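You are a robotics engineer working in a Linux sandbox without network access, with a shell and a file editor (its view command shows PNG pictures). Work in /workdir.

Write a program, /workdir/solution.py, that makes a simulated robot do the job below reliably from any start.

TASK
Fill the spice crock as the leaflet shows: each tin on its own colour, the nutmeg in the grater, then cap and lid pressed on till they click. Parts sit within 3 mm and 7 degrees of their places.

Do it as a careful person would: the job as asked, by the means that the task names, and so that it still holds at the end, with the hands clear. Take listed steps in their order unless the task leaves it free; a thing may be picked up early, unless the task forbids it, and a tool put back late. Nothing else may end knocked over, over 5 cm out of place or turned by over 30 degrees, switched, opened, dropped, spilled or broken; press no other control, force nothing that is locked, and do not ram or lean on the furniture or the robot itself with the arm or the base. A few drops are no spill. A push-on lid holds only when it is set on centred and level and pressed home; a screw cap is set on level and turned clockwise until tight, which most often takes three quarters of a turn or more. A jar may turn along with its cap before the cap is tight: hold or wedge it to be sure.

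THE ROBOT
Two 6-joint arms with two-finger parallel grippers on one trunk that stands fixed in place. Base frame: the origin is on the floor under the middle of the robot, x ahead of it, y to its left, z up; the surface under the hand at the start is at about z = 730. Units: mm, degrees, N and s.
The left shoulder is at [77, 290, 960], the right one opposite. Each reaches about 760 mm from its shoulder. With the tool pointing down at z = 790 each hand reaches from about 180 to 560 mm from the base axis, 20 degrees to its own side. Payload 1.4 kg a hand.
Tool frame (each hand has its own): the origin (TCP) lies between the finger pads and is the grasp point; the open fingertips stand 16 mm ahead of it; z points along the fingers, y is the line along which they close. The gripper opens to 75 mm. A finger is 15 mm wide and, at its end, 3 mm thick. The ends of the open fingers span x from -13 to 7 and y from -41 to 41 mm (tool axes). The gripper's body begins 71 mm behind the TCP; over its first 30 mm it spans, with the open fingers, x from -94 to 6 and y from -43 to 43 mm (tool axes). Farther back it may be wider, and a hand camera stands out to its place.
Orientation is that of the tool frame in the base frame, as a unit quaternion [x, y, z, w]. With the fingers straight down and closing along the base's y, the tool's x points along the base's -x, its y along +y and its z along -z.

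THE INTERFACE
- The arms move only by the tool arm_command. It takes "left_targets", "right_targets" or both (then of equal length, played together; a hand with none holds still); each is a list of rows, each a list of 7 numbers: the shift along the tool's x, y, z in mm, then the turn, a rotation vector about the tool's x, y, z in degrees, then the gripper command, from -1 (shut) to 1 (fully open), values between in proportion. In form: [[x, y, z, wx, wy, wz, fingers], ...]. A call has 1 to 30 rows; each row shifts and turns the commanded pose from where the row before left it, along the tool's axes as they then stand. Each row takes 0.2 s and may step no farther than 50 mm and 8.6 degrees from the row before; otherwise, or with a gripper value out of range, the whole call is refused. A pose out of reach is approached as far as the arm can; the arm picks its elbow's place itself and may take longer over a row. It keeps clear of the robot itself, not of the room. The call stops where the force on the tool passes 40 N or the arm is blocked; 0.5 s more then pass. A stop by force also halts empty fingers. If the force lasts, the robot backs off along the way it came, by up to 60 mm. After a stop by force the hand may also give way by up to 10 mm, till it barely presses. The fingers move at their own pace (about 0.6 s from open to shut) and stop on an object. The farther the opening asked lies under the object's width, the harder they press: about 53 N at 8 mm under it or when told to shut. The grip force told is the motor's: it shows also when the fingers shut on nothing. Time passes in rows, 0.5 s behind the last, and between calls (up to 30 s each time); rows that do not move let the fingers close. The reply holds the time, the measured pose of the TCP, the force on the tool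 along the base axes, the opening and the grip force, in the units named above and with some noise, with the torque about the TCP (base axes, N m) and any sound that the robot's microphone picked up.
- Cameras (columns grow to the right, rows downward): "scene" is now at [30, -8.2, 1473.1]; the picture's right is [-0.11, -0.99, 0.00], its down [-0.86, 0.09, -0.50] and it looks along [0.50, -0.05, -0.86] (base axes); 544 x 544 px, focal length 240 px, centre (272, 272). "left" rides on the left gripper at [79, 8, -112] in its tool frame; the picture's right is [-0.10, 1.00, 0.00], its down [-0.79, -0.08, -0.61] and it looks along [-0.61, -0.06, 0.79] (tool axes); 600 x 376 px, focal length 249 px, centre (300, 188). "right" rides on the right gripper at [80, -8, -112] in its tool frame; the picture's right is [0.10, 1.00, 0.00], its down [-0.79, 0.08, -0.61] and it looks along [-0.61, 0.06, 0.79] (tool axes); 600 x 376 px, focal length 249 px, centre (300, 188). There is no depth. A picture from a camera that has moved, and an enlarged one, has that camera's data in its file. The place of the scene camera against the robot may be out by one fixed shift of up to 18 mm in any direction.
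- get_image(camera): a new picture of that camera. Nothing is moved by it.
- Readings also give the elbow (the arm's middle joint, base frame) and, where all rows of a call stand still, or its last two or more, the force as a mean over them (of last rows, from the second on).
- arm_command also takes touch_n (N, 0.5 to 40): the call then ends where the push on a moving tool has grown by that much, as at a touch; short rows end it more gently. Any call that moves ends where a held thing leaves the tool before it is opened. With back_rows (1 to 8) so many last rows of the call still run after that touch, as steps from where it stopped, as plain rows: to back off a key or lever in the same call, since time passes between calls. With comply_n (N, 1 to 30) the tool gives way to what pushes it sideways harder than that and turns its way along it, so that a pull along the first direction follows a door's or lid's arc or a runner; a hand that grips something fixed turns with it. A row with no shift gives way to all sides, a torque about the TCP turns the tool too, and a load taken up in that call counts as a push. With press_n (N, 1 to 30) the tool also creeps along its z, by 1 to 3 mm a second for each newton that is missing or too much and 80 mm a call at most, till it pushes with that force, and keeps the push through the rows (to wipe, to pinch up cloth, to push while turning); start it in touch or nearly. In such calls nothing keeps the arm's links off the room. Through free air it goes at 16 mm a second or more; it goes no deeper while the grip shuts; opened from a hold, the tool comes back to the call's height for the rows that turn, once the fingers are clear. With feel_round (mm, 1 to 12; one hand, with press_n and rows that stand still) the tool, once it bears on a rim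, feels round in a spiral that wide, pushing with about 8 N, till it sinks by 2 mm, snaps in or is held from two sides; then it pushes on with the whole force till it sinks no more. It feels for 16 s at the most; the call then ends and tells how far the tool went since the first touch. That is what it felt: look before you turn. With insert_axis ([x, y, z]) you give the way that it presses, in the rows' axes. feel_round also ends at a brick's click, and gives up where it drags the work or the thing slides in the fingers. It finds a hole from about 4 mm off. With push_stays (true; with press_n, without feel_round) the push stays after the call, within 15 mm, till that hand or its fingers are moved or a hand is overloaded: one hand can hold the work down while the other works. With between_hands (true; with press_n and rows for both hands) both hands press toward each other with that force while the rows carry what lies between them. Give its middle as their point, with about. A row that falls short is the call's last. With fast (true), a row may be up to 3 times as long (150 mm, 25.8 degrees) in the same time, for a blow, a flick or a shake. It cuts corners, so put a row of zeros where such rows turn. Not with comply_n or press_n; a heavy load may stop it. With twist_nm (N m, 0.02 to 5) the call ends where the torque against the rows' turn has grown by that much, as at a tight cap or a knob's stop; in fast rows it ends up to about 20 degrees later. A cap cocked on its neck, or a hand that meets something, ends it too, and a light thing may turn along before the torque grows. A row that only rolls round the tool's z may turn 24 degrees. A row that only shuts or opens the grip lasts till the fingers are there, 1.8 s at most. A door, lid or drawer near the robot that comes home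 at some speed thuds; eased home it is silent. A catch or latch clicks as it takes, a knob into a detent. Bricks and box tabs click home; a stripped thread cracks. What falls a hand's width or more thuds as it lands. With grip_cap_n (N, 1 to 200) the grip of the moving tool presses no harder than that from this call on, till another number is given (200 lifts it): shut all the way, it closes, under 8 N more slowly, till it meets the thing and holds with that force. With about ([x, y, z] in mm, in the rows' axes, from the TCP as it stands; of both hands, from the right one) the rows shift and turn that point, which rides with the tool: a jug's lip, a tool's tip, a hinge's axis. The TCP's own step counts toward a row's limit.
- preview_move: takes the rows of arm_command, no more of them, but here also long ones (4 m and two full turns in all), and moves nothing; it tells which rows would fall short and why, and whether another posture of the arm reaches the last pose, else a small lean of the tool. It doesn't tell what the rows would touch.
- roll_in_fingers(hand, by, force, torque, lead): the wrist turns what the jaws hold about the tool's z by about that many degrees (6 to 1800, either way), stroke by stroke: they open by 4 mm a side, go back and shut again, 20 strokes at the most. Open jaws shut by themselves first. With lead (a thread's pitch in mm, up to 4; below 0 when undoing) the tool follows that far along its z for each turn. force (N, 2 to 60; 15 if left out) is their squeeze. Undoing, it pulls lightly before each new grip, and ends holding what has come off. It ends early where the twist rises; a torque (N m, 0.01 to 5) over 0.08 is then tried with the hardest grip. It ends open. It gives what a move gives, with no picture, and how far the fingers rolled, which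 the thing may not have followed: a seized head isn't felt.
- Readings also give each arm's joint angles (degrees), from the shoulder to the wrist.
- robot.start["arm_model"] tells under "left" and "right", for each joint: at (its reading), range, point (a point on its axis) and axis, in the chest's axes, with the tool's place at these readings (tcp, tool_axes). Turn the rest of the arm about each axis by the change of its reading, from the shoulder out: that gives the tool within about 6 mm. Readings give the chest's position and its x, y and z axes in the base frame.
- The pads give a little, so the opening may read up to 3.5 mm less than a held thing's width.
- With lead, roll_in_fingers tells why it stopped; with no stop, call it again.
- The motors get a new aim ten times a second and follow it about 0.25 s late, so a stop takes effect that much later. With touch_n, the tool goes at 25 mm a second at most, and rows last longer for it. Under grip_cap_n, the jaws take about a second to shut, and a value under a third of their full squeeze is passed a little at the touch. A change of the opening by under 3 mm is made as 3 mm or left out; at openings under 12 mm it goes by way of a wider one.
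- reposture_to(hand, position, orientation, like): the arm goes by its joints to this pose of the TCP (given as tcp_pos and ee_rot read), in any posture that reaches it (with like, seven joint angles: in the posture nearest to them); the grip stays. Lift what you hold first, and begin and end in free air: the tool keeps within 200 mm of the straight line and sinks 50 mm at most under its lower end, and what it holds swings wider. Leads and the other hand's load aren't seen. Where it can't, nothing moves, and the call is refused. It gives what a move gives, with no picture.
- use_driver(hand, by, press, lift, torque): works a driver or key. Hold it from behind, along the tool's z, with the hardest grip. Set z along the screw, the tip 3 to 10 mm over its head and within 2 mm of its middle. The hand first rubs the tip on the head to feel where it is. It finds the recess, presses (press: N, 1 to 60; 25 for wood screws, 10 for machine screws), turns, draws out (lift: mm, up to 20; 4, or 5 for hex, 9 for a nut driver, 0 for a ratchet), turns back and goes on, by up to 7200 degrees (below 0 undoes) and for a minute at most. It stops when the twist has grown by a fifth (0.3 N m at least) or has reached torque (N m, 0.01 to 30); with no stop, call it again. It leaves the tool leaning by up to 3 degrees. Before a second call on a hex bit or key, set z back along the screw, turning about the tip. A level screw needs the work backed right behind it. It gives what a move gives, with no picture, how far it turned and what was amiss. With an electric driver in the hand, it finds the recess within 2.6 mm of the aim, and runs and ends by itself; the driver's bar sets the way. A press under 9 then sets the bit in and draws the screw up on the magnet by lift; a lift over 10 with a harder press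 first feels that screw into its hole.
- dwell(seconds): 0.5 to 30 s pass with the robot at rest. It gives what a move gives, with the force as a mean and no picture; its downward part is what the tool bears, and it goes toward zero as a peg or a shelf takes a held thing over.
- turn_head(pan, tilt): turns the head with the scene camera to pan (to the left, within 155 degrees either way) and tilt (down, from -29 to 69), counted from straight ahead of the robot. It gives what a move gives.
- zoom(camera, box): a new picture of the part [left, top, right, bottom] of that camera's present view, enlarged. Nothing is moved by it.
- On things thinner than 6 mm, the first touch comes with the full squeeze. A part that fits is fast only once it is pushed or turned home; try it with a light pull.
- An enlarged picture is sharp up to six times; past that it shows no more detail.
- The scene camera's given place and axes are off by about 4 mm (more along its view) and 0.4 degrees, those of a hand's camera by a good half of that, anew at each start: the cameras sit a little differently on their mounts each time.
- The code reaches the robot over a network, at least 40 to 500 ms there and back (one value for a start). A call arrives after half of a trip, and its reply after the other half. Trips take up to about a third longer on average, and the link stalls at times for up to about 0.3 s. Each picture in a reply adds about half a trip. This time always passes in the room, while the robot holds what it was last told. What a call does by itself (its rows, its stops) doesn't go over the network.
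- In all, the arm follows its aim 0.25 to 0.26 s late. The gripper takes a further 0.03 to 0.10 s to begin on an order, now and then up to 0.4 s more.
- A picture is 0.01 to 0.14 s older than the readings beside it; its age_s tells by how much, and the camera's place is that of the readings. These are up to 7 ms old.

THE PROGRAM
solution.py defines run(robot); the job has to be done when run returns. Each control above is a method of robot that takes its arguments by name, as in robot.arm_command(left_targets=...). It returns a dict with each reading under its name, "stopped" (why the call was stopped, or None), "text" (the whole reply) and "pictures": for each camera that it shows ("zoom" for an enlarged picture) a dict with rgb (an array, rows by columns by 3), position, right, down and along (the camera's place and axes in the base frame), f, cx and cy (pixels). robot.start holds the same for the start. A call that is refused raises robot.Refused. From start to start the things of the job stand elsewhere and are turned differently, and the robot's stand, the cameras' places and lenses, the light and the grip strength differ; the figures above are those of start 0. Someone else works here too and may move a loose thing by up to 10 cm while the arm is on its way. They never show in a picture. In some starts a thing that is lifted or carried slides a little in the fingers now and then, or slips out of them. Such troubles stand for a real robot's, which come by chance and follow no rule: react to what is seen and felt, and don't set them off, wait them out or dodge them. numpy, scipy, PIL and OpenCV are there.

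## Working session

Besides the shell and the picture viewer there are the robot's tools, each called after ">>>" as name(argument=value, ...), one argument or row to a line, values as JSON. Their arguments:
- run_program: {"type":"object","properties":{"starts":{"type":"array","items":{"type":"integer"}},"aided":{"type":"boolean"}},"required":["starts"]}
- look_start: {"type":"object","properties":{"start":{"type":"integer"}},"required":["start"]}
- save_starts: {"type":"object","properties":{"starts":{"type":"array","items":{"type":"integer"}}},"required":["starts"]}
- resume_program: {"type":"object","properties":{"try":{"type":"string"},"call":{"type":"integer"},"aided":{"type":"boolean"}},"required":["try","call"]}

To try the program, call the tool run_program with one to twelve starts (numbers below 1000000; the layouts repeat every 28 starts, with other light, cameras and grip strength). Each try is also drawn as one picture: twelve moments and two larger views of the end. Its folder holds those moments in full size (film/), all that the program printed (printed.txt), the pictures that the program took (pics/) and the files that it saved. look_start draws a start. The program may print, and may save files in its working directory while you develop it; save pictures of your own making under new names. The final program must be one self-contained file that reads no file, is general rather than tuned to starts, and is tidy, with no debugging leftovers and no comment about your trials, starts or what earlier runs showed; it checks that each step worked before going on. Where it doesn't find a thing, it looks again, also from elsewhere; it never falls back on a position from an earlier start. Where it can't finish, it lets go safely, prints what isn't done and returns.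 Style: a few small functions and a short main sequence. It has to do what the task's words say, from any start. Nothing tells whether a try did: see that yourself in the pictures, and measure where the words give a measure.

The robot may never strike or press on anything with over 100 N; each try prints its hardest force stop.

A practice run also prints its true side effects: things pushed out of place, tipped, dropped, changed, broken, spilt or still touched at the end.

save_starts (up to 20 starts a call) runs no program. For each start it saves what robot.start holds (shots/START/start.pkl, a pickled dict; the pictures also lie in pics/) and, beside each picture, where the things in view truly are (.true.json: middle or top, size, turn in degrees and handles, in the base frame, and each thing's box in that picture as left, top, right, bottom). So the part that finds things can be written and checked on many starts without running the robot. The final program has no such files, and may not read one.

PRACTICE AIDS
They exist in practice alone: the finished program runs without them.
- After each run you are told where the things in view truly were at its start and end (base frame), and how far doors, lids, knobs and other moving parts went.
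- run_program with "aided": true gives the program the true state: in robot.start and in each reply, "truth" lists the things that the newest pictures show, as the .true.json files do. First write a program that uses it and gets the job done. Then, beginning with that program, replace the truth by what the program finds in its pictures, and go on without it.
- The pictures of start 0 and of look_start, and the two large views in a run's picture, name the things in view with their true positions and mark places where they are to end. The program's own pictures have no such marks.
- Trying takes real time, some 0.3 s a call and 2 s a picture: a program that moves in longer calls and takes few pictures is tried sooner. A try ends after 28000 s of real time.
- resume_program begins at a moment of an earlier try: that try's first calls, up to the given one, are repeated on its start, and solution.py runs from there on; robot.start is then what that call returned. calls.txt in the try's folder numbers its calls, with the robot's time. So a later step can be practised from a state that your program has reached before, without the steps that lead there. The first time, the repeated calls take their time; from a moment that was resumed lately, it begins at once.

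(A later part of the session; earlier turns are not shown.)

```bash
cd /workdir; cat dev/p1_geometry.py dev/p2_vision.py
```

```text
"""Fill the spice crock: grater, nutmeg, cap, eight tins, lid.

Parts are found by fitting edge models to the pictures. The head camera gives rough places; the
hand's own camera guides each grasp and each insertion. A part that cannot go to its seat in one
grasp is set down and taken again. Poses are 4 x 4 matrices; units are mm and degrees.
"""
from contextlib import suppress
from dataclasses import dataclass, field, replace

import cv2
import numpy as np
from numpy.linalg import inv, norm
from scipy.ndimage import maximum_filter1d
from scipy.spatial.transform import Rotation


class Trouble(Exception):
    """A step did not work out."""


# ---------------------------------------------------------------- geometry

def unit(v):
    return v / np.maximum(norm(v, axis=-1, keepdims=True), 1e-9)


def pose(shift=(0, 0, 0), turn=(0, 0, 0)):
    T = np.eye(4)
    T[:3, :3], T[:3, 3] = Rotation.from_rotvec(turn, degrees=True).as_matrix(), shift
    return T


def spin(angle):
    return pose(turn=(0, 0, angle))


def up(height):
    return pose((0, 0, height))


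def apply(T, points):
    return np.asarray(points, float) @ T[:3, :3].T + T[:3, 3]


def turn_of(T):
    return Rotation.from_matrix(T[:3, :3]).as_rotvec(degrees=True)


def nudge(T, change):
    """T shifted by change[:3] and turned by change[3:] about its own origin, in outer axes."""
    return pose(T[:3, 3] + change[:3], change[3:]) @ pose(-T[:3, 3]) @ T


def change_between(A, B):
    return np.r_[B[:3, 3] - A[:3, 3], turn_of(B @ inv(A))]


def swing(a, b):
    """The smallest turn that takes direction a to direction b."""
    axis = np.cross(a, b)
    return unit(axis) * np.degrees(np.arctan2(norm(axis), np.dot(a, b)))


def lying_on(side):
    return pose(turn=swing(side, (0, 0, -1)))


def tilt_of(T):
    return norm(swing(T[:3, 2], (0, 0, 1)))


def likeness(A, B, distance, angle):
    """1 for poses that are the same, falling off to 0 as their places and their z axes part."""
    apart = norm((A - B)[..., :3, 2:], axis=-2) / (np.radians(angle), distance)
    return np.exp(-(apart ** 2).sum(-1))


def lathe(profile, sides=32):
    """The rings of a solid of revolution, from (radius, height) pairs."""
    a = np.linspace(0, 2 * np.pi, sides, endpoint=False)
    return np.array([np.c_[r * np.cos(a), r * np.sin(a), np.full(sides, z)] for r, z in profile])


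def prism(corners, bottom, top):
    middle = np.tile(np.mean(corners, 0), (len(corners), 1))
    levels = (middle, bottom), (corners, bottom), (corners, top), (middle, top)
    return np.array([np.c_[xy, np.full(len(xy), z)] for xy, z in levels])


def wedge(nose, nose_half, radius, half):
    a = np.linspace(-1, 1, 7) * np.arcsin(half / radius)
    return np.r_[[(nose, -nose_half)], radius * np.c_[np.cos(a), np.sin(a)], [(nose, nose_half)]]


class Shape:
    """A surface spanned over stacks of rings, with points strung along its edges."""

    def __init__(self, *stacks, spacing=2.0):
        self.stacks, triangles, edges = stacks, [], []
        for rings in stacks:
            a, d = rings[:-1], rings[1:]
            b, c = np.roll(a, -1, 1), np.roll(d, -1, 1)
            n = unit(np.cross(c - a, d - b))
            triangles += [np.stack(t, -2).reshape(-1, 3, 3) for t in ((a, b, c), (a, c, d))]
            both_ways = (a, d, n, np.roll(n, 1, 1)), (a[1:], b[1:], n[1:], n[:-1])
            edges += [np.stack(e, -2).reshape(-1, 4, 3) for e in both_ways]
        self.triangles, self.corners = np.concatenate(triangles), np.concatenate([s.reshape(-1, 3) for s in stacks])
        start, end, n1, n2 = np.concatenate(edges).transpose(1, 0, 2)
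        length = norm(end - start, axis=1) / spacing
        count = np.ceil(length - 0.05).astype(int)
        i = np.repeat(np.arange(len(count)), count)
        share = (np.arange(len(i)) - (np.cumsum(count) - count)[i] + 0.5) / count[i]
        self.points, self.along = start[i] + (end - start)[i] * share[:, None], unit(end - start)[i]
        self.normals, self.weight = np.stack([n1[i], n2[i]]), length[i] / count[i]
        self.sharp = (n1 * n2).sum(1)[i] < 0.9

    def edges_facing(self, eye):
        one, other = ((eye - self.points) * self.normals).sum(2) > 0
        return np.flatnonzero((one != other) | (one & self.sharp))


# ---------------------------------------------------------------- the things

FLOOR, KNOB_RADIUS = 6.1, 55.5
BOARD_HALF, BOARD_THICK = np.array([105, 470]), 12
BOARD = Shape(prism(BOARD_HALF * [(1, -1), (1, 1), (-1, 1), (-1, -1)], -BOARD_THICK, 0), spacing=8)
DIVIDER = np.array([[(x, y, z) for y, z in ((1.4, 20), (0, 25.4), (-1.4, 20))] for x in (20.5, 85.2)])
CROCK = Shape(
    lathe([(0, 0), (93.9, 0), (93.9, 12), (94, 12), (94, 17.6), (93.9, 17.6), (93.9, 25.6),
           (89.8, 32.2), (85.2, 32.1), (85.2, FLOOR)], 64),
    lathe([(20.7, FLOOR), (20.7, 25.4), (16.3, 25.1), (16.3, FLOOR)]),
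    *[apply(spin(a + 22.5), DIVIDER) for a in range(0, 360, 45)],
    *[apply(spin(a), prism(wedge(30, 7.1, 82.1, 26.8), FLOOR, FLOOR + 0.1)[1:]) for a in range(0, 360, 45)],
    spacing=3)
CROCK_SCREENS = np.concatenate([
    apply(spin(a + 22.5), [[(20, 0, FLOOR), (85, 0, FLOOR), (85, 0, 24)], [(20, 0, FLOOR), (85, 0, 24), (20, 0, 24)]])[:, ::way]
    for a in range(0, 360, 45) for way in (1, -1)])
CROCK.triangles = np.r_[CROCK.triangles, CROCK_SCREENS]


@dataclass(frozen=True, eq=False)
class Kind:
    """A sort of part. Its origin is under its axis; the fingers close across that axis."""
    shape: Shape
    width: float      # across the place where it is gripped
    tips: tuple       # heights of the fingertips on it, the best first
    seat: float       # height of its underside in the filled crock
    clear: float      # height of its underside while it is lined up
    mouth: float      # height of its underside just before it goes in
    within: float = 1.2  # how well it has to be lined up
    sure: float = 0.38   # the least share of its edges that a hand's camera must see
    clicks: bool = False
    leans: tuple = (-21, -14, -7, 0, 7, 14, 20, 26, 32, 38, 44, 48)  # of the fingers against the axis
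    headings: tuple = tuple(np.arange(0, 360, 11.25))                # of the fingers round the axis
    off_axis: float = 0  # where along x it is gripped
    play: float = 10     # between it and each open finger
    sides: tuple = ()    # its directions that may point down when it has fallen over


TIN_OUTLINE = wedge(21.25, 6.5, 84, 30.15) - (KNOB_RADIUS, 0)
TIN_FLANKS, TIN_SHOULDERS = ((-38, 92, 0), (-38, -92, 0)), ((-28, 68, 68), (-28, -68, 68))
TIN = Kind(Shape(prism(TIN_OUTLINE, 0, 28.25), prism(TIN_OUTLINE, 21.6, 23),  # its body and its gold stripe
                 lathe([(7, 28.25), (7.1, 40.3), (5, 43.4), (0, 43.4)], 20)),
           width=14, tips=(30.5,), seat=FLOOR + 1, clear=61, mouth=38, within=1.8,
           leans=(-48, -42, -32, *Kind.leans, 54, 70, 85),
           sides=(*TIN_FLANKS, *TIN_SHOULDERS, (1, 0, 0), (54, 0, 84), (-45, 0, 89), (1, 0, 100)))
UPTURNED_TIN = replace(TIN, width=62.8, tips=(14,), leans=range(90, 271, 15), headings=(90, 270), off_axis=-2.9, play=6)
GRATER = Kind(Shape(lathe([(0, 0), (14, 0), (15.5, 1.5), (15.5, 39.6), (14.6, 41.3), (12.4, 41.3), (12.4, 15)]),
                    spacing=1.5),
              width=31, tips=(25,), seat=FLOOR + 0.5, clear=42, mouth=30,
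              leans=(-130, -115, -90, -65, *TIN.leans, 115, 130), sides=((1, 0, 0),))
NUTMEG = Kind(Shape(lathe([(10 * np.sin(a), 10 - 10 * np.cos(a)) for a in np.linspace(0, np.pi, 17)]), spacing=1),
              width=20, tips=(1.5,), seat=10, clear=60, mouth=48, within=2.5, sure=0.6)
CAP = Kind(Shape(lathe([(0, 0), (19, 0), (19, 12.2), (17.7, 14.1), (0, 14.1)]), spacing=1.5),
           width=38, tips=(1.5, 4.5), seat=38, clear=58, mouth=51, clicks=True, leans=(*Kind.leans, 54, 60, 66))
LID = Kind(Shape(lathe([(0, 0), (95, 0), (94.6, 32.2), (93.4, 33.6), (0, 33.6)], 64),
                 lathe([(10.7, 33.6), (10.7, 56.6), (15.6, 56.6), (15.6, 63), (13, 65.5), (0, 67)]), spacing=3),
           width=31, tips=(48,), seat=26, clear=64, mouth=42, clicks=True)
TINS = "turmeric", "bay", "ginger", "paprika", "cloves", "juniper", "mace", "sumac"  # clockwise round the crock
KINDS = {"grater": GRATER, "nutmeg": NUTMEG, "cap": CAP, **dict.fromkeys(TINS, TIN), "lid": LID}


@dataclass
class Scene:
    """What is known of the work: poses of the board, the crock and the loose parts."""
    board: np.ndarray = None
    crock: np.ndarray = None
    bays: dict = field(default_factory=dict)
    loose: dict = field(default_factory=dict)
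    seated: list = field(default_factory=list)
    placed: str = None  # the part that was let go over its seat but has not been seen in it yet
    mistaken: list = field(default_factory=list)  # (name, pose) of sightings that a closer look did not bear out

    @property
    def floor(self):
        return self.board[2, 3]

    @property
    def todo(self):
        return [name for name in KINDS if name not in self.seated]

    def seat(self, name):
        """The part's final pose in the crock's frame."""
        place = up(KINDS[name].seat)
        return spin(self.bays[name]) @ pose((KNOB_RADIUS, 0, 0)) @ place if name in TINS else place

    def taken_as(self, name):
        """How the loose part has to be gripped."""
        return UPTURNED_TIN if name in TINS and tilt_of(self.loose[name]) > 115 else KINDS[name]

    def put_in(self, name):
        self.placed, self.loose[name] = name, self.crock @ self.seat(name)

    def confirm(self):
        self.seated.append(self.placed)
        self.loose.pop(self.placed, None)
        self.placed = None

    def filled_crock(self):
        parts = [apply(self.seat(name), stack) for name in {*self.seated, self.placed} - {"nutmeg", None}
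                 for stack in KINDS[name].shape.stacks]
        shape = Shape(*CROCK.stacks, *parts, spacing=3)
        shape.triangles = np.r_[shape.triangles, CROCK_SCREENS]
        return shape

    def solids(self, but=None):
        """(shape, pose) of everything that stands on the board or the table."""
        things = [(KINDS[name].shape, T) for name, T in self.loose.items() if name != but]
        return things + [(CROCK, self.crock)] + [
            (KINDS[name].shape, self.crock @ self.seat(name)) for name in self.seated if name != but]


# ---------------------------------------------------------------- fitting shapes to pictures

def camera_pose(picture):
    axes = np.c_[picture["right"], picture["down"], picture["along"]]
    return pose(picture["position"], Rotation.from_matrix(axes).as_rotvec(degrees=True))


def enlarge(robot, camera, lens, eye, points, margin):
    """A picture of the points and a margin about them, from a camera whose pose is eye."""
    local = apply(inv(eye), points)
    spots = np.concatenate([(local[:, :2] + m) / np.maximum(local[:, 2:], 40) for m in (-margin, margin)])
    size = np.array(lens["rgb"].shape[1::-1])
    spots = np.clip(spots * lens["f"] + (lens["cx"], lens["cy"]), 0, size)
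    half = size * max(1 / 12, (np.ptp(spots, axis=0) / size / 2).max())
    middle = np.clip((spots.min(0) + spots.max(0)) / 2, half, size - half)
    return robot.zoom(camera=camera, box=[round(v) for v in (*(middle - half), *(middle + half))])["pictures"]["zoom"]


class View:
    """A picture with its camera's pose, and the things that may hide others in it."""

    def __init__(self, picture, camera, screens=()):
        self.rgb, self.f, self.camera, self.screens = picture["rgb"], picture["f"], camera, list(screens)
        self.centre, self.size = np.array([picture["cx"], picture["cy"]]) - 0.5, np.array(self.rgb.shape[1::-1])
        self.colours = 0.75 * np.log((self.rgb + np.float32(15)) / (np.float32(335) - self.rgb))  # highlights undone
        light = cv2.GaussianBlur(np.log(self.rgb.astype(np.float32) + 30), (0, 0), 0.8)
        self.slopes, self.maps = (cv2.Sobel(light, -1, 1, 0) / 8, cv2.Sobel(light, -1, 0, 1) / 8), None

    @property
    def eye(self):
        return self.camera[:3, 3]

    def project(self, points):
        """Pixels and depths of points."""
        local = (points - self.eye) @ self.camera[:3, :3]
        depth = np.maximum(local[..., 2], 1.0)
        return local[..., :2] / depth[..., None] * self.f + self.centre, depth

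    def ray(self, pixel):
        return unit(self.camera[:3, :3] @ np.r_[(pixel - self.centre) / self.f, 1])

    def at_height(self, pixel, z):
        ray = self.ray(pixel)
        return self.eye + ray * (z - self.eye[2]) / ray[2]

    def outline(self, points):
        """The pixels within the hull of the points."""
        hull = cv2.convexHull(np.clip(self.project(points)[0], -1e4, 1e4).round().astype(np.int32))
        return cv2.fillConvexPoly(np.zeros(self.size[::-1], np.uint8), hull, 1) > 0

    def sees(self, points, solids):
        """Which points are in the picture and not behind one of the solids."""
        pixels = self.project(points)[0]
        inside = ((pixels > 2) & (pixels < self.size - 3)).all(1)
        triangles = np.concatenate([apply(T, shape.triangles) for shape, T in solids + self.screens])
        spots = self.project(triangles)[0]
        near = ((spots.max(1) >= pixels.min(0)) & (spots.min(1) <= pixels.max(0))).all(1)
        a, b, c = triangles[near].transpose(1, 0, 2)
        normal, out = np.cross(b - a, c - a), self.eye - a
        height = (normal * out).sum(1)
        planes = np.stack([-normal, np.cross(c - a, out), np.cross(out, b - a)])[:, height > 1e-6]
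        planes = (planes / height[height > 1e-6, None]).astype(np.float32)
        rays = (points - self.eye - 0.7 * unit(points - self.eye)).astype(np.float32)
        for batch in np.array_split(np.flatnonzero(inside), len(points) // 300 + 1):
            whole, u, v = planes @ rays[batch].T
            inside[batch] = ~((u >= 0) & (v >= 0) & (u + v <= whole) & (whole > 1)).any(0)
        return inside

    def edges(self, shape, T):
        """Visible edge points: pixels, normals, weights, and how a change of pose moves them."""
        i = shape.edges_facing(apply(inv(T), self.eye))
        i = i[self.sees(apply(T, shape.points[i]), [(shape, T)])]
        points = apply(T, shape.points[i])
        pixels, depth = self.project(points)
        along = unit(self.project(points + 0.1 * shape.along[i] @ T[:3, :3].T)[0] - pixels)
        normals = along[:, ::-1] * (-1, 1)
        pull = np.c_[normals * self.f, ((self.centre - pixels) * normals).sum(1)] @ self.camera[:3, :3].T
        pull /= depth[:, None]
        _, cell, crowd = np.unique(pixels // 3 @ (1, 1000), return_inverse=True, return_counts=True)
        return pixels, normals, shape.weight[i] / crowd[cell], np.c_[pull, np.radians(np.cross(points - T[:3, 3], pull))]

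    def steps(self, pixels, normals, span):
        """Offsets and strengths of the picture's edges along each normal."""
        offsets = np.arange(-span - 1.0, span + 2)
        grid = (pixels[:, None] + offsets[:, None] * normals[:, None]).astype(np.float32)
        gx, gy = (cv2.remap(slope, grid, None, cv2.INTER_LINEAR) for slope in self.slopes)
        across, strength = edge_strength(gx, gy, normals[:, :1, None], normals[:, 1:, None])
        before, here, after = across[:, :-2], across[:, 1:-1], across[:, 2:]
        fine = np.clip((after - before) / np.maximum(2 * (2 * here - before - after), 1e-9), -0.5, 0.5)
        return offsets[1:-1] + fine, strength[:, 1:-1] * ((here > before) & (here >= after))


def edge_strength(gx, gy, nx, ny):
    across = norm(gx * nx + gy * ny, axis=-1)
    clean = np.maximum(across - 1.5 * norm(gx * ny - gy * nx, axis=-1), 0)
    return across, clean / (clean + 0.03)


def fit(view, shape, start, doubt, spans=(8, 4, 3), T=None):
    """The pose that lays the shape's edges on the picture's, and the share of them that match.

    doubt: how far the pose may be from start: across and up (mm), in tilt and in turn (degrees).
    T: where to begin, if not at start.
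    """
    T, prior = start if T is None else T, np.diag(1 / np.repeat(doubt, (2, 1, 2, 1)) ** 2)
    for span in spans:
        pixels, normals, weight, pull = view.edges(shape, T)
        if len(pixels) < 10:
            return T, 0.0
        offsets, strength = view.steps(pixels, normals, span + 2)
        change, strayed = np.zeros(6), change_between(start, T)
        for blur in np.geomspace(span / 2, max(span / 5, 0.8), 5):
            match = strength * np.exp(-0.5 * ((offsets - (pull @ change)[:, None]) / blur) ** 2)
            trust = weight / (match.sum(1) + 0.15) / (2 * blur) ** 2
            change = np.linalg.solve(pull.T * (trust * match.sum(1)) @ pull + prior,
                                     pull.T @ (trust * (match * offsets).sum(1)) - prior @ strayed)
        T = nudge(T, change)
    return T, np.average(match.max(1), weights=weight)


def slide(view, shape, T, reach):
    """The best few places for the shape within reach (mm) across the picture, with their scores."""
    pad, step = 160, 2
    if view.maps is None:
        angles = np.arange(8, dtype=np.float32) * np.float32(np.pi / 8)
        maps = [cv2.GaussianBlur(edge_strength(*view.slopes, np.cos(a), np.sin(a))[1], (0, 0), 1.5) for a in angles]
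        view.maps = np.pad(maps, ((0, 0), (pad, pad), (pad, pad)))
    pixels, normals, weight, _ = view.edges(shape, T)
    if len(pixels) < 10:
        return [(T, 0.0)]
    origin, depth = view.project(T[:3, 3])
    r = int(min(reach * view.f / depth, pad - 1))
    ways = np.round(np.arctan2(normals[:, 1], normals[:, 0]) * 8 / np.pi).astype(int) % 8
    votes = sum(w * view.maps[way, y - r:y + r + 1:step, x - r:x + r + 1:step]
                for way, (x, y), w in zip(ways, np.round(pixels).astype(int) + pad, weight.astype(np.float32)))
    rows, columns = np.nonzero(votes == cv2.dilate(votes, np.ones((5, 5))))
    found = []
    for i in np.argsort(-votes[rows, columns])[:3]:
        place = view.eye + view.ray(origin + (columns[i] * step - r, rows[i] * step - r)) * norm(T[:3, 3] - view.eye)
        found.append((pose(place - T[:3, 3]) @ T, votes[rows[i], columns[i]] / weight.sum()))
    return found


def fits(view, shape, guesses, reach, doubt):
    """Several scored fits from rough poses."""
    slid = sorted((found for T in guesses for found in slide(view, shape, T, reach)), key=lambda found: -found[1])
    return [fit(view, shape, T, doubt, spans) for T, _ in slid[:3] for spans in ((8, 4, 3), (20, 9, 4, 3))]


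def search(view, shape, guesses, reach, doubt):
    return best(fits(view, shape, guesses, reach, doubt))


def locate(view, shape, start, reach, doubt):
    """The best fit near a pose: search, then jolt the fit for as long as that improves it."""
    found = search(view, shape, around(start, view, (0, -reach / 2, reach / 2)), reach, doubt)
    size = np.ptp(shape.corners[:, 0])
    depth, angle = norm(start[:3, 3] - view.eye) * min(4 / size, 0.06), min(800 / size, 12)
    for _ in range(4):
        T, score = found
        jolts = around(T, view, (-depth, depth)) + around(T, view, (0,), (-angle, angle)) + tipped(T, angle)
        usual = pose(T[:3, 3], turn_of(start))
        found = best([found] + [fit(view, shape, usual, doubt, (10, 4, 3), P) for P in jolts])
        if found[1] < score + 0.02:
            break
    return found


def tipped(T, angle):
    return [nudge(T, np.r_[0, 0, 0, x, y, 0] * angle) for x, y in ((1, 0), (-1, 0), (0, 1), (0, -1))]


def around(T, view, depths=(0,), angles=(0,)):
    """T moved away from the camera and turned about its own axis."""
    away = unit(T[:3, 3] - view.eye)
    return [pose(away * depth) @ T @ spin(angle) for depth in depths for angle in angles]


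def best(findings):
    return max(findings, key=lambda found: found[1])
```

```bash
cd /workdir; cat dev/p3_arm.py dev/p4_plan.py
```

```text
# ---------------------------------------------------------------- the arms

UPPER_ARM, FOREARM, WRIST, FOREARM_BEND = 264.0, 252.2, 74.0, 13.8
TOOL_TO_WRIST = np.array([-44, 0, -166.3])
DOWN = pose(turn=(0, 180, 0))
FINGER = (15, -7, 3), (-23, -30.5, 9), (-47, -72, 20), (-60, -94, 27)  # z, back edge, thickness
FINGER_FRONT = 6
JOINT_RANGE = (-140, -20, 5, -9, -84, -115), (160, 170, 170, 160, 84, 115)
SLACK = np.array([0.7, 1.6, 1.6, 2.6, 2.0, 2.4])  # joint travel that takes up friction and play
STIFFNESS = np.array([400, 400, 300, 25, 16, 20])  # N m per radian


def joints(side, T):
    """Joint angles for tool poses (azimuth, shoulder, elbow, wrist, lean, roll), and the stretch."""
    x, y, z = (T[..., :3, i] for i in range(3))
    wrist = T[..., :3, 3] + T[..., :3, :3] @ TOOL_TO_WRIST - (60, 300 * side, 960)
    out = unit(wrist * (1, 1, 0))
    across = np.cross((0, 0, 1), out)
    pitch = np.arctan2((z * out).sum(-1), -z[..., 2])
    r, h = (wrist * out).sum(-1) - 20 - WRIST * np.sin(pitch), wrist[..., 2] + WRIST * np.cos(pitch)
    stretch = np.hypot(r, h)
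    d = np.clip(stretch, 50, 512)
    shoulder = np.arctan2(h, r) + np.arccos((d ** 2 + UPPER_ARM ** 2 - FOREARM ** 2) / (2 * d * UPPER_ARM))
    elbow = np.arccos((d ** 2 - UPPER_ARM ** 2 - FOREARM ** 2) / (2 * UPPER_ARM * FOREARM))
    angles = (np.arctan2(out[..., 1], out[..., 0]), shoulder, elbow, pitch - shoulder + elbow,
              np.arcsin((z * across).sum(-1)), np.arctan2((x * across).sum(-1), (y * across).sum(-1)))
    return np.degrees(np.stack(angles, -1)), stretch


def tool_pose(side, angles):
    azimuth, shoulder, elbow, wrist, lean, roll = angles
    pitch = wrist + shoulder - elbow
    T = pose((60, 300 * side, 960)) @ spin(azimuth) @ pose((20, 0, 0), (0, -shoulder, 0))
    T = T @ pose((UPPER_ARM, 0, 0), (0, elbow, 0)) @ pose((FOREARM, 0, 0), (0, shoulder - elbow - pitch, 0))
    return T @ pose((0, 0, -WRIST), (lean, 0, 0)) @ DOWN @ spin(roll) @ pose(-TOOL_TO_WRIST)


def fingers(opening, margin=0.0, profile=FINGER):
    """Both fingers' shape in the tool frame."""
    inner, front = opening / 2 - margin, FINGER_FRONT + margin
    stacks = []
    for way in (1, -1):
        rings = [[(x, way * y, z + margin) for x, y in ((front, inner), (front, inner + thick + 2 * margin),
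                  (back - margin, inner + thick + 2 * margin), (back - margin, inner))][::way]
                 for z, back, thick in profile[::-1]]
        stacks.append(np.array(rings + [[np.mean(rings[-1], 0)] * 4]))
    return Shape(*stacks)


class Arm:
    """One arm. Its readings are mapped to the head camera's frame by offset and twist."""

    def __init__(self, robot, name, side):
        self.robot, self.name, self.side, self.reply = robot, name, side, robot.start
        self.offset, self.twist, self.opening, self.parked = np.eye(4), np.eye(4), 75.0, False
        self.lens = robot.start["pictures"][name]
        self.held, self.kind, self.heard, self.goal, self.shunned = None, None, [], self.tool, []
        self.mount = self.given_mount = inv(self.reading) @ camera_pose(self.lens)

    @property
    def reading(self):
        turn = Rotation.from_quat(self.reply[self.name + "_ee_rot"]).as_rotvec(degrees=True)
        return pose(self.reply[self.name + "_tcp_pos"], turn)

    @property
    def tool(self):
        return self.offset @ self.reading @ self.twist

    @property
    def part(self):
        return self.tool @ self.held

    @property
    def width(self):
        return self.reply[self.name + "_width"]

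    @property
    def force(self):
        return np.array(self.reply.get(self.name + "_mean force", self.reply[self.name + "_force"]))

    def as_read(self, T):
        return inv(self.offset) @ T @ inv(self.twist)

    def follow(self, path, rest=0, **options):
        """Pass through closely spaced poses (as read), then stand still for some rows; tells whether it got through."""
        steps = [inv(a) @ b for a, b in zip([self.reading] + path, path)] + [np.eye(4)] * rest
        rows = [[float(v) for v in (*step[:3, 3], *turn_of(step), self.opening / 37.5 - 1)] for step in steps]
        for first in range(0, len(rows), 30):
            self.reply = self.robot.arm_command(**{self.name + "_targets": rows[first:first + 30]}, **options)
            self.heard += self.reply.get("heard", "").split(", ")
            if self.reply["stopped"] or first + 30 < len(path) and norm((self.reading - path[first + 29])[:3, 3]) > 40:
                return False
        return True

    def line(self, start, end, step):
        change = change_between(start, end)
        count = int(max(norm(change[:3]) / step, norm(change[3:]) / 6)) + 1
        return [nudge(start, change * k / count) for k in range(1, count + 1)]

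    def arc(self, start, end, step):
        """Poses from start to end, with the joints turning evenly."""
        a, b = joints(self.side, np.array([start, end]))[0]
        path = [start] + [tool_pose(self.side, q) for q in np.linspace(a, b, int(abs(b - a).max() / 5) + 2)[1:]]
        return [T for one, two in zip(path, path[1:]) for T in self.line(one, two, step)]

    def go(self, path, T, within):
        """Follow a path (as read) that should end near T."""
        self.goal, self.parked = T, False
        if not self.follow(path, rest=1) or norm((self.tool - T)[:3, 3]) > within:
            raise Trouble(self.reply["stopped"] or f"the {self.name} arm falls short")

    def shift(self, T, step):
        """Go straight to T; tells whether nothing stopped the hand."""
        return self.follow(self.line(self.reading, self.as_read(T), step), rest=1)

    def reach(self, T):
        """Go straight to T, and make up for what friction leaves undone."""
        self.shift(up(6) @ T, step=8)
        for _ in range(3):
            self.go(self.line(self.reading, self.as_read(T), 4), T, within=12)
            if norm((self.tool - T)[:3, 3]) < 1.8:
                break

    def travel(self, T, height):
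        """Go to T by way of the given height."""
        start, end = self.reading, self.as_read(T)
        high = [up(max(height - self.offset[2, 3] - P[2, 3], 0)) @ P for P in (start, end)]
        high = [tool_pose(self.side, np.clip(joints(self.side, P)[0], *JOINT_RANGE)) for P in high]
        self.go(self.arc(start, high[0], 25) + self.arc(*high, 48) + self.arc(high[1], end, 25), T, within=40)

    def approach(self, T):
        """Come down to T with all joints moving as they will on the way further down."""
        end = self.as_read(T)
        here, below = joints(self.side, np.array([end, up(-25) @ end]))[0]
        start = tool_pose(self.side, here - SLACK * np.where(below - here > -0.15, 1, -1))
        start = up(max(end[2, 3] + 6 - start[2, 3], 0)) @ start
        self.go(self.line(self.reading, start, 20) + self.line(start, end, 6), T, within=20)

    def press(self, force, rows, **options):
        """Creep straight down till the hand bears with this force."""
        down = [float(-v) for v in self.tool[2, :3]]
        return self.follow([], rest=rows, press_n=force, insert_axis=down, **options)

    def bend(self, change):
        """Change the joints' aims by these angles."""
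        end = tool_pose(self.side, joints(self.side, self.reading)[0] + change)
        return self.follow(self.line(self.reading, end, 4), rest=3)

    def press_home(self):
        """Bear down ever harder, with no push to the side, till a click is heard; then let up."""
        start, bent = self.tool, np.zeros(6)
        for force in (8, 14, 20, 25, 29, 33, 34):
            if "snap" in self.heard or norm((self.tool - start)[:2, 3]) > 8:
                break
            angles = joints(self.side, self.reading)[0]
            levers = [(tool_pose(self.side, angles + 0.1 * joint) - self.reading)[:3, 3] for joint in np.eye(6)]
            torques = np.array(levers) / np.radians(100) @ np.clip((0, 0, force) - self.force, -7, 7)
            bent -= np.degrees(torques / STIFFNESS)
            if not self.bend(-np.degrees(torques / STIFFNESS)):
                return
        self.bend(-bent)

    def set_fingers(self, opening, **options):
        self.opening = opening
        self.follow([], rest=3, **options)

    def look(self, shape, T, margin, screens=()):
        """An enlarged view, from this hand, of where the shape should be."""
        picture = enlarge(self.robot, self.name, self.lens, self.tool @ self.mount, apply(T, shape.corners), margin)
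        read = camera_pose(picture) @ inv(self.given_mount)
        self.reply = {**self.reply, self.name + "_tcp_pos": read[:3, 3],
                      self.name + "_ee_rot": Rotation.from_matrix(read[:3, :3]).as_quat()}
        return View(picture, self.tool @ self.mount, [(fingers(self.width, 1.5), self.tool), *screens])


# ---------------------------------------------------------------- choosing grasps and ways

PAD, FINGER_ENDS = np.array([-1.5, 0, 10]), [(6.5, 0, 16), (-6.5, 0, 16)]
REGRASP = 4.0  # the effort that it takes to set a part down and pick it up again
HAND = np.array([(x, y, z) for x in range(-94, 7, 20) for y in (-43, -15, 15, 43) for z in (-71, -101)]
                + [(x, y, z) for x, z in ((105, -102), (68, -128), (120, -122), (60, -150)) for y in (-32, -10, 10, 32)])
TRUNK_FRONT, TRUNK_TOP = 185, 900


class Relief:
    """A map of the heights of everything but one part."""

    def __init__(self, scene, but, margin=3):
        self.top = np.full((450, 900), scene.floor - BOARD_THICK, np.float32)
        self.top[:TRUNK_FRONT // 2] = TRUNK_TOP
        faces = np.concatenate([apply(T, shape.triangles) for shape, T in [(BOARD, scene.board), *scene.solids(but)]])
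        heights, outlines = faces[..., 2].max(1), np.stack(self.cells(faces)[::-1], -1)
        for i in np.argsort(heights):
            cv2.fillConvexPoly(self.top, outlines[i], heights[i])
        self.top = cv2.dilate(self.top, np.ones((margin, margin)))

    @staticmethod
    def cells(points):
        return tuple(np.clip((points[..., i] + low) / 2, 0, high).astype(np.int32)
                     for i, low, high in ((0, 0, 449), (1, 900, 899)))

    def under(self, points):
        return self.top[self.cells(points)]

    def gaps(self, tools, points):
        """How high these points of the tool are over what is under them, at each of these poses."""
        spots = np.einsum("nij,pj->npi", tools[:, :3, :3], points, optimize=True) + tools[:, None, :3, 3]
        return spots[..., 2] - self.under(spots)


def grasps(kind):
    """Tool poses in the part's frame, by heading and lean."""
    leaning = [pose(turn=(0, -lean, 0)) @ DOWN @ pose(-PAD) for lean in kind.leans]
    leaning = [up(tips - apply(T, FINGER_ENDS)[:, 2].min()) @ T for tips in kind.tips for T in leaning]
    return np.array([pose((kind.off_axis, 0, 0), (0, 0, a)) for a in kind.headings])[:, None] @ np.array(leaning)


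def strain(arm, tools):
    """How near the arm comes to its limits at and over these tool poses; infinite beyond them."""
    angles, stretch = joints(arm.side, arm.as_read(np.array([tools, up(50) @ tools])))
    azimuth, _, elbow, wrist, lean, roll = np.moveaxis(angles, -1, 0)
    cost = (np.maximum(stretch - 455, 0) / 32) ** 2 + (roll / 100) ** 6 + (lean / 55) ** 4
    cost += (np.maximum(10 - wrist, 0) / 8) ** 2 + (np.maximum(abs(roll) - 100, 0) / 6) ** 2
    able = (stretch < 508) & (elbow < 135) & (wrist > -7) & (wrist < 150) & (abs(roll) < 110) & (abs(lean) < 72)
    return np.where(able & (azimuth * arm.side > -68), cost, np.inf).max(0)


def effort(arms, relief, kind, places, opened=1.0):
    """How hard it is to hold a part at these places, by place, arm, heading and lean."""
    play = opened * kind.play
    hand = np.r_[HAND, fingers(kind.width + 2 * play).points[::9], fingers(kind.width + play).corners]
    wanted, choices = np.clip(2 + 0.15 * (16 - hand[:, 2]), 0, 18), grasps(kind)

    def cost_of(arm, tools):
        cost = strain(arm, tools) + 80 * (1 + tools[..., 2, 2]) ** 3 + 30 * tools[..., 2, 1] ** 2
        cost += np.repeat(np.subtract(kind.tips, kind.tips[0]), len(kind.leans)) / 6
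        cost += 3 * sum(likeness(tools, T, 50, 25) for T in arm.shunned)
        able = np.isfinite(cost)
        gaps = relief.gaps(tools[able], hand)
        cost[able] += np.where(gaps.min(1) < 0, np.inf, 3 * (np.maximum(1 - gaps / wanted, 0) ** 2).max(1))
        return cost

    return np.array([[cost_of(arm, place @ choices) for arm in arms] for place in places])


def rest_attitudes(kind, T):
    """The ways to set down a part that now lies as T does, as pairs: when it is let go, and at rest."""
    turns, ways = [spin(a) for a in np.arange(0, 360, 22.5)], []
    if kind is UPTURNED_TIN:  # it is let go nose up, which leaves room for the finger there
        ways = [(np.add(side, (20, 0, 30)), side) for side in TIN_FLANKS] + [(side, side) for side in TIN_SHOULDERS]
    elif tilt_of(T) > 60:
        ways = [(-T[2, :3], -T[2, :3])]
    elif tilt_of(T) > 10 and kind is CAP:
        ways = [((0.36, 0, -1), (0, 0, -1))]
    pairs = [(turn, turn) for turn in (turns if kind.shape is TIN.shape else turns[:1])]
    pairs += [[turn @ lying_on(side) @ pose(-kind.shape.corners.mean(0)) for side in way] for way in ways for turn in turns]
    return [[up(-apply(P, kind.shape.corners)[:, 2].min()) @ P for P in pair] for pair in pairs]


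def rests(scene, relief, name):
    """Free places to set the part down, as pairs: its pose when let go, and at rest."""
    kind = scene.taken_as(name)
    pairs = np.array(rest_attitudes(kind, scene.loose[name]))
    room = norm(kind.shape.corners[:, :2], axis=1).max() + 10
    disc = lathe([(r, 0) for r in np.linspace(0, room, 6)]).reshape(-1, 3)
    spots = apply(scene.board, [(x, y, 0 if abs(x) < BOARD_HALF[0] else -BOARD_THICK)
                                for x in (-165, -50, 40) for y in range(-420, 421, 60)])
    return [pair for spot in spots if abs(relief.under(spot + disc) - spot[2]).max() < 2 for pair in pose(spot) @ pairs]


def plan(arms, scene, name):
    """The arm and the grasp for the part's next move, the place where it ends, and whether that is its seat."""
    if name not in scene.loose:
        raise Trouble(f"the {name} is not to be seen")
    kind, taken, relief = KINDS[name], scene.taken_as(name), Relief(scene, but=name)
    seat = scene.crock @ (up(kind.mouth) if kind is NUTMEG else scene.seat(name))
    places, onward = np.array([[seat, seat]]), np.zeros(1)
    pick = effort(arms, relief, taken, [scene.loose[name]])[0]
    puts = {grip: 1.5 * effort(arms, relief, grip, [seat], opened=0.5) for grip in {kind, taken}}

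    def finishing(grip):
        """The effort from each grasp on, by way of each place. A round part may be put down at any heading."""
        return (puts[grip] if kind is TIN else puts[grip].min(2, keepdims=True)) + onward[:, None, None, None]

    if (pick + finishing(taken)).min() > REGRASP + 1 and (free := rests(scene, relief, name)):
        places, onward = np.r_[places, free], np.r_[0, np.full(len(free), np.inf)]
        picks = {grip: effort(arms, relief, grip, places[1:, 1]) for grip in puts}
        puts = {grip: np.r_[puts[grip], effort(arms, relief, grip, places[1:, 0])] for grip in puts}
        for _ in range(5):
            onward[1:] = REGRASP + np.min([(picks[grip] + finishing(grip).min(0)).min((1, 2, 3)) for grip in puts], 0)
    total = pick + finishing(taken)
    if not np.isfinite(total.min()):
        scene.mistaken.append((name, scene.loose[name]))
        raise Trouble(f"no grasp takes the {name} to its seat")
    place, arm, heading, lean = np.unravel_index(total.argmin(), total.shape)
    turn = 0 if kind is TIN else kind.headings[puts[kind][place, arm, :, lean].argmin()] - kind.headings[heading]
    return arms[arm], grasps(taken)[heading, lean], places[place] @ spin(turn), place == 0


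def low_way(arm, scene, name, end):
    """Tool poses that carry the held part to the end, round or just over what is in the way."""
    relief, share = Relief(scene, but=name, margin=15), np.linspace(0, 1, 41)
    points = np.r_[HAND, fingers(arm.width).corners, apply(arm.held, KINDS[name].shape.points[::3])]
    angles = np.linspace(*joints(arm.side, arm.as_read(np.array([arm.tool, end])))[0], len(share))
    direct = np.array([arm.offset @ tool_pose(arm.side, q) @ arm.twist for q in angles])
    ways = []
    for bulge in (0, 50, 100, 150, 200):
        way = direct.copy()
        way[:, 0, 3] -= bulge * np.sin(np.pi * share) ** 0.7
        way[:, 2, 3] = maximum_filter1d(way[:, 2, 3] + 18 - relief.gaps(way, points).min(1), 7)
        if not bulge or np.isfinite(strain(arm, way[5:-5])).all():
            ways.append((way, -way[:, 2, 3].mean() - 0.06 * bulge))
    return list(best(ways)[0])
```

```bash
cd /workdir; cat dev/p5_survey.py
```

```text
# ---------------------------------------------------------------- finding things with the head camera

TABLE = 730
COLOURS = {  # log red, green and blue, against the board's grey
    "lid": (0.04, -0.18, -0.35), "turmeric": (0.97, 0.83, -0.26), "bay": (-0.4, 0.21, -0.37),
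    "paprika": (0.65, -0.51, -0.55), "juniper": (-0.7, -0.3, 0.31), "sumac": (-0.09, -0.49, 0.24),
    "mace": (0.88, 0.08, -0.57), "ginger": (1.0, 1.0, 0.95), "cloves": (0.06, -0.23, -0.46),
    "cap": (1.0, 0.9, 0), "grater": (0, 0, 0), "nutmeg": (-0.25, -0.5, -0.82)}
SHINY = {"cap": 2.0, "grater": 5.0}  # how many times more their colour varies


class Head:
    """The scene camera, turned to the table."""

    def __init__(self, robot, pan, tilt):
        robot.turn_head(pan=pan, tilt=tilt)
        self.robot, self.lens = robot, robot.get_image(camera="scene")["pictures"]["scene"]

    def look(self, place, radius):
        ring = place + lathe([(radius, 0)])[0]
        picture = enlarge(self.robot, "scene", self.lens, camera_pose(self.lens), ring, 0)
        return View(picture, camera_pose(picture))


def difference(colours, other):
    """The squared difference of log colours, in which hue counts for more than brightness."""
    brighter = (colours - other).mean(-1, keepdims=True)
    return ((colours - other - brighter) ** 2).sum(-1) + (brighter[..., 0] / 2.5) ** 2


def colour_at(view, points):
    pixels = view.project(points)[0].astype(int)
    x, y = np.clip(pixels, 0, view.size - 1).T
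    return np.median(view.colours[y, x], 0)


def find_bays(view, crock):
    """The angle of each tin's bay, by the colours on the empty crock's floor."""
    patch = np.mgrid[40:60:2, -6:7:2, FLOOR + 1:FLOOR + 2].reshape(3, -1).T
    patches = [apply(crock @ spin(-45 * i), patch) for i in range(8)]
    seen = np.array([colour_at(view, points[view.sees(points, [(CROCK, crock)])]) for points in patches])
    known = np.array([COLOURS[name] for name in TINS])
    misfits = [difference(0.6 * (known - known.mean(0)), np.roll(seen - seen.mean(0), -i, 0)).sum() for i in range(8)]
    return {name: -45 * (np.argmin(misfits) + i) for i, name in enumerate(TINS)}


def find_work(robot, scene):
    """Turn the head till it sees the empty crock; find its bays and the board under it. Returns the head."""
    level = pose((480, 0, TABLE + BOARD_THICK))
    guesses = [pose((0, y, 0)) @ level @ spin(a) for y in (-150, 0, 150) for a in range(0, 45, 9)]
    for pan, tilt in ((0, 58), (8, 52), (-8, 64)):
        head = Head(robot, pan, tilt)
        wide = head.look(level[:3, 3], 620)
        crock = search(wide, CROCK, guesses, 150, (30, 10, 0.4, 20))[0]
        close = head.look(crock[:3, 3], 130)
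        crock, score = locate(close, CROCK, crock, 30, (20, 20, 0.4, 20))
        if score > 0.45:
            break
    else:
        raise Trouble("the crock is not to be seen")
    guesses = [pose(crock[:3, 3], (0, 0, a)) for a in range(-8, 9, 2)]
    board = search(wide, BOARD, guesses, 130, (30, 5, 0.05, 5))[0]
    board = pose(wide.at_height(wide.project(board[:3, 3])[0], crock[2, 3]), turn_of(board))
    scene.board, scene.crock = fit(wide, BOARD, board, (30, 0.1, 0.02, 5))[0], crock
    scene.bays = find_bays(close, crock)
    return head


def find_crock(head, scene):
    """See where on the board the crock stands now, unless something hides it."""
    filled, crock = scene.filled_crock(), scene.crock
    for radius, reach in ((240, 110), (130, 10)):
        view = head.look(crock[:3, 3], radius)
        crock = search(view, filled, around(crock, view, (0,), (0, -8, 8)), reach, (20, 4, 0.1, 8))[0]
        crock = pose(view.at_height(view.project(crock[:3, 3])[0], scene.floor) - crock[:3, 3]) @ crock
        crock, score = fit(view, filled, crock, (5, 0.1, 0.1, 5))
    if score > 0.3:
        scene.crock = crock
    return view


def attitudes(kind, slopes):
    """The ways that a part can stand, lean down one of the slopes or lie, each with the doubt about its tilt."""
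    turns = [spin(a) for a in range(0, 360, 15)]
    upright = turns if kind is TIN else turns[:1]
    ways = [(upright, 1.5)]
    for downhill in slopes if kind is not NUTMEG else ():
        angles = {LID: (6, 16), CAP: (22, 34)}.get(kind, (19, 35))
        ways.append(([pose(turn=np.cross((0, 0, a), downhill)) @ turn for turn in upright for a in angles], 8))
    return ways + [([turn @ lying_on(side) for turn in turns], 4) for side in kind.sides]


def settle(view, relief, shape, T):
    """T moved along the line of sight till the shape rests on what is under it."""
    away = unit(T[:3, 3] - view.eye)
    for _ in range(3):
        points = apply(T, shape.points)
        T = pose(away * (relief.under(points) - points[:, 2]).max() / away[2] * 0.8) @ T
    return T


def recognise(view, relief, kind, pixel):
    """Scored poses for a part that shows about this pixel."""
    corners = kind.shape.corners
    middle, radius = (corners.min(0) + corners.max(0)) / 2, np.ptp(corners[:, 0]) / 2
    place = view.at_height(pixel, relief.top.min() + middle[2] + 6)
    place = view.at_height(pixel, relief.under(place) + middle[2])
    ring = lathe([(radius + 10, 0)])[0]
    heights = relief.under(place + ring)
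    slopes = [(heights.mean() - heights) @ ring] if np.ptp(heights) < 20 else ring[::6]
    for turns, tilt in attitudes(kind, unit(np.array(slopes)) if np.ptp(heights) > 4 else ()):
        guesses = [settle(view, relief, kind.shape, pose(place) @ turn @ pose(-middle)) for turn in turns]
        for T, score in fits(view, kind.shape, guesses, 14 + 0.5 * radius, (10, 4, tilt, 10)):
            yield T, score - 0.005 * tilt


def mouth_first(view, T):
    """The lying grater's pose, turned end for end if its holes show at what was taken for the mouth."""
    height, (x, y, _) = GRATER.shape.corners[:, 2].max(), apply(inv(T), view.eye)
    side = lathe([(GRATER.width / 2, z) for z in np.linspace(4, height - 4, 67)], 160)[:, :40]
    pixels = view.project(apply(T @ spin(np.degrees(np.arctan2(y, x)) - 45), side))[0]
    light = cv2.remap(view.colours, pixels.astype(np.float32), None, cv2.INTER_LINEAR).mean(2)
    holes = cv2.morphologyEx(light, cv2.MORPH_BLACKHAT, np.ones((7, 1))).mean(1)
    wrong = tilt_of(T) > 45 and holes[-22:-5].mean() > 1.2 * holes[5:22].mean()
    return T @ pose((0, 0, height), (180, 0, 0)) if wrong else T


def blur(image, width):
    return cv2.GaussianBlur(image.astype(np.float32), (0, 0), width)


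class Tile:
    """A view of a part of the table, with what stands out from the table and the board."""

    def __init__(self, view, scene):
        self.view, self.scale = view, view.f / norm(view.eye - view.at_height(view.size / 2, TABLE))
        rim = apply(scene.board, BOARD.points[BOARD.points[:, 2] == 0] * np.r_[1 - 12 / BOARD_HALF, 0])
        front = apply(scene.board, np.mgrid[-250:-120:10, -600:600:10, -12:-11].reshape(3, -1).T)
        grey, wood = (colour_at(view, points[view.sees(points, [(CROCK, scene.crock)])]) for points in (rim, front))
        board = view.outline(apply(scene.board, BOARD.corners))
        self.colours = view.colours - grey
        self.odd = 1 - np.exp(-difference(view.colours, np.where(board[..., None], grey, wood)) / 0.2 ** 2)
        self.free = view.outline(apply(scene.board, [(x, y, 0) for x in (-290, 190) for y in (-600, 600)]))
        self.free &= blur((self.odd > 0.7) & ~board, 50 * self.scale) < 0.4
        seams = np.zeros(view.size[::-1], np.uint8)
        seams[tuple(view.edges(BOARD, scene.board)[0].round().astype(int).T[::-1])] = 1
        self.sharp = (norm(view.slopes, axis=(0, 3)) > 0.12) & (cv2.dilate(seams, np.ones((7, 9))) == 0)
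        self.bare = None

    def leave_out(self, solids):
        """Do not look where these things show."""
        outlines = [self.view.outline(apply(T, shape.corners)) for shape, T in solids]
        self.bare = blur(sum(outlines, np.zeros(self.free.shape)), 2) < 0.05

    def like(self, name, where=...):
        """How much these pixels look like the part."""
        apart = difference(self.colours[where], COLOURS[name])
        return self.odd[where] * np.exp(-apart / (0.3 * SHINY.get(name, 1)) ** 2)

    def candidates(self, name):
        """The pixels that look most like the part, with their strengths."""
        size = np.ptp(KINDS[name].shape.corners[:, 0]) * self.scale
        outlined = np.minimum(blur(self.sharp & self.bare, size / 2) * size / 4, 1)
        blobs = blur(self.like(name) * self.bare, size / 4) * outlined * self.free
        peaks = np.argwhere((blobs == cv2.dilate(blobs, np.ones((int(size / 2),) * 2))) & (blobs > 0.05))
        return [(blobs[y, x], self, np.array([x, y])) for y, x in peaks]

    def agreement(self, name, T):
        """How well the colours within the part's outline suit it."""
        kind, view = KINDS[name], self.view
        points = apply(T, kind.shape.corners)
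        heart, core, near, far = (view.outline(points.mean(0) + (points - points.mean(0)) * k) for k in (0.6, 0.9, 1.2, 1.7))
        if not core.any() or abs(view.project(points)[0] / view.size - 0.5).max() > 0.5:
            return 0
        likes = {other: self.like(other, core).mean() + 1e-6 for other in (TINS if kind is TIN else [name])}
        suits = min(1, 0.4 + likes[name]) * likes[name] / max(likes.values()) * self.bare[view.outline(points)].mean()
        if kind is NUTMEG:
            alone, even = 1 - self.like(name, far & ~near).mean(), 1.9 - 3 * self.colours[heart].mean(1).std()
            return suits * alone * np.clip(even, 0.3, 1)
        if kind not in (TIN, GRATER):
            return suits
        top = view.outline(apply(T, lathe([(6, 42), (6, 38 if kind is TIN else 42)]).reshape(-1, 3)))
        if unit(view.eye - T[:3, 3]) @ T[:3, 2] < (-0.3 if kind is TIN else 0.1):
            return 0.85 * suits
        brass_knob, dark_mouth = 0.3 + np.percentile(self.like("cap", top), 90), 0.5 - 0.6 * self.colours[top].mean()
        return suits * np.clip(brass_knob if kind is TIN else dark_mouth, 0.5, 1.1)


def tiles_of(head, scene, more_views=()):
    views = [head.look(apply(scene.board, (-40, y, 0)), 290) for y in (-330, 0, 330)]
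    return [Tile(view, scene) for view in (*views, *more_views)]


def find(tiles, scene, name, last=None, on_top=False):
    """The likeliest pose of a loose part, beside or on top of the other things, and its score."""
    kind, findings = KINDS[name], [(None, 0.0)]
    relief = Relief(scene if on_top else replace(scene, loose={}), but=name, margin=1)

    def rated(tile, T, score):
        T = settle(tile.view, relief, kind.shape, mouth_first(tile.view, T) if kind is GRATER else T)
        trust = np.prod([1 - 0.5 * likeness(T, P, 25, 40) for other, P in scene.mistaken if other == name])
        return T, score * tile.agreement(name, T) * trust

    for tile in tiles:
        tile.leave_out([] if on_top else scene.solids(but=name))
    if last is not None:
        findings += [rated(tile, *fit(tile.view, kind.shape, last, (10, 4, 2, 10))) for tile in tiles]
    spots = sorted((spot for tile in tiles for spot in tile.candidates(name)), key=lambda spot: -spot[0])
    bays = tiles[-1].view.project(apply(scene.crock, lathe([(KNOB_RADIUS, 45)], 8)[0]))[0] if on_top else []
    for _, tile, pixel in spots[:8 if kind in (TIN, LID) else 24] + [(1, tiles[-1], pixel) for pixel in bays]:
        if best(findings)[1] < 0.55:
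            findings += [rated(tile, *found) for found in recognise(tile.view, relief, kind, pixel)]
    return best(findings)


def seek(tiles, head, scene, name, last=None):
    """Look for a part on the table and, if in doubt, on the crock and the other parts."""
    found = find(tiles, scene, name, last)
    if found[1] < (0.42 if name == scene.todo[0] else 0.2):
        close = Tile(head.look(scene.crock[:3, 3], 170), scene)
        T, score = find([*tiles, close], scene, name, last, on_top=True)
        found = best([found, (T, 0.8 * score)])
    return found


def survey(tiles, head, scene):
    """Find all the loose parts anew; returns their scores."""
    last, scene.loose, scores = scene.loose, {}, {}
    for name in sorted(scene.todo, key=list(COLOURS).index):
        T, scores[name] = seek(tiles, head, scene, name, last.get(name))
        if scores[name] > 0.12:
            scene.loose[name] = T
    return scores
```

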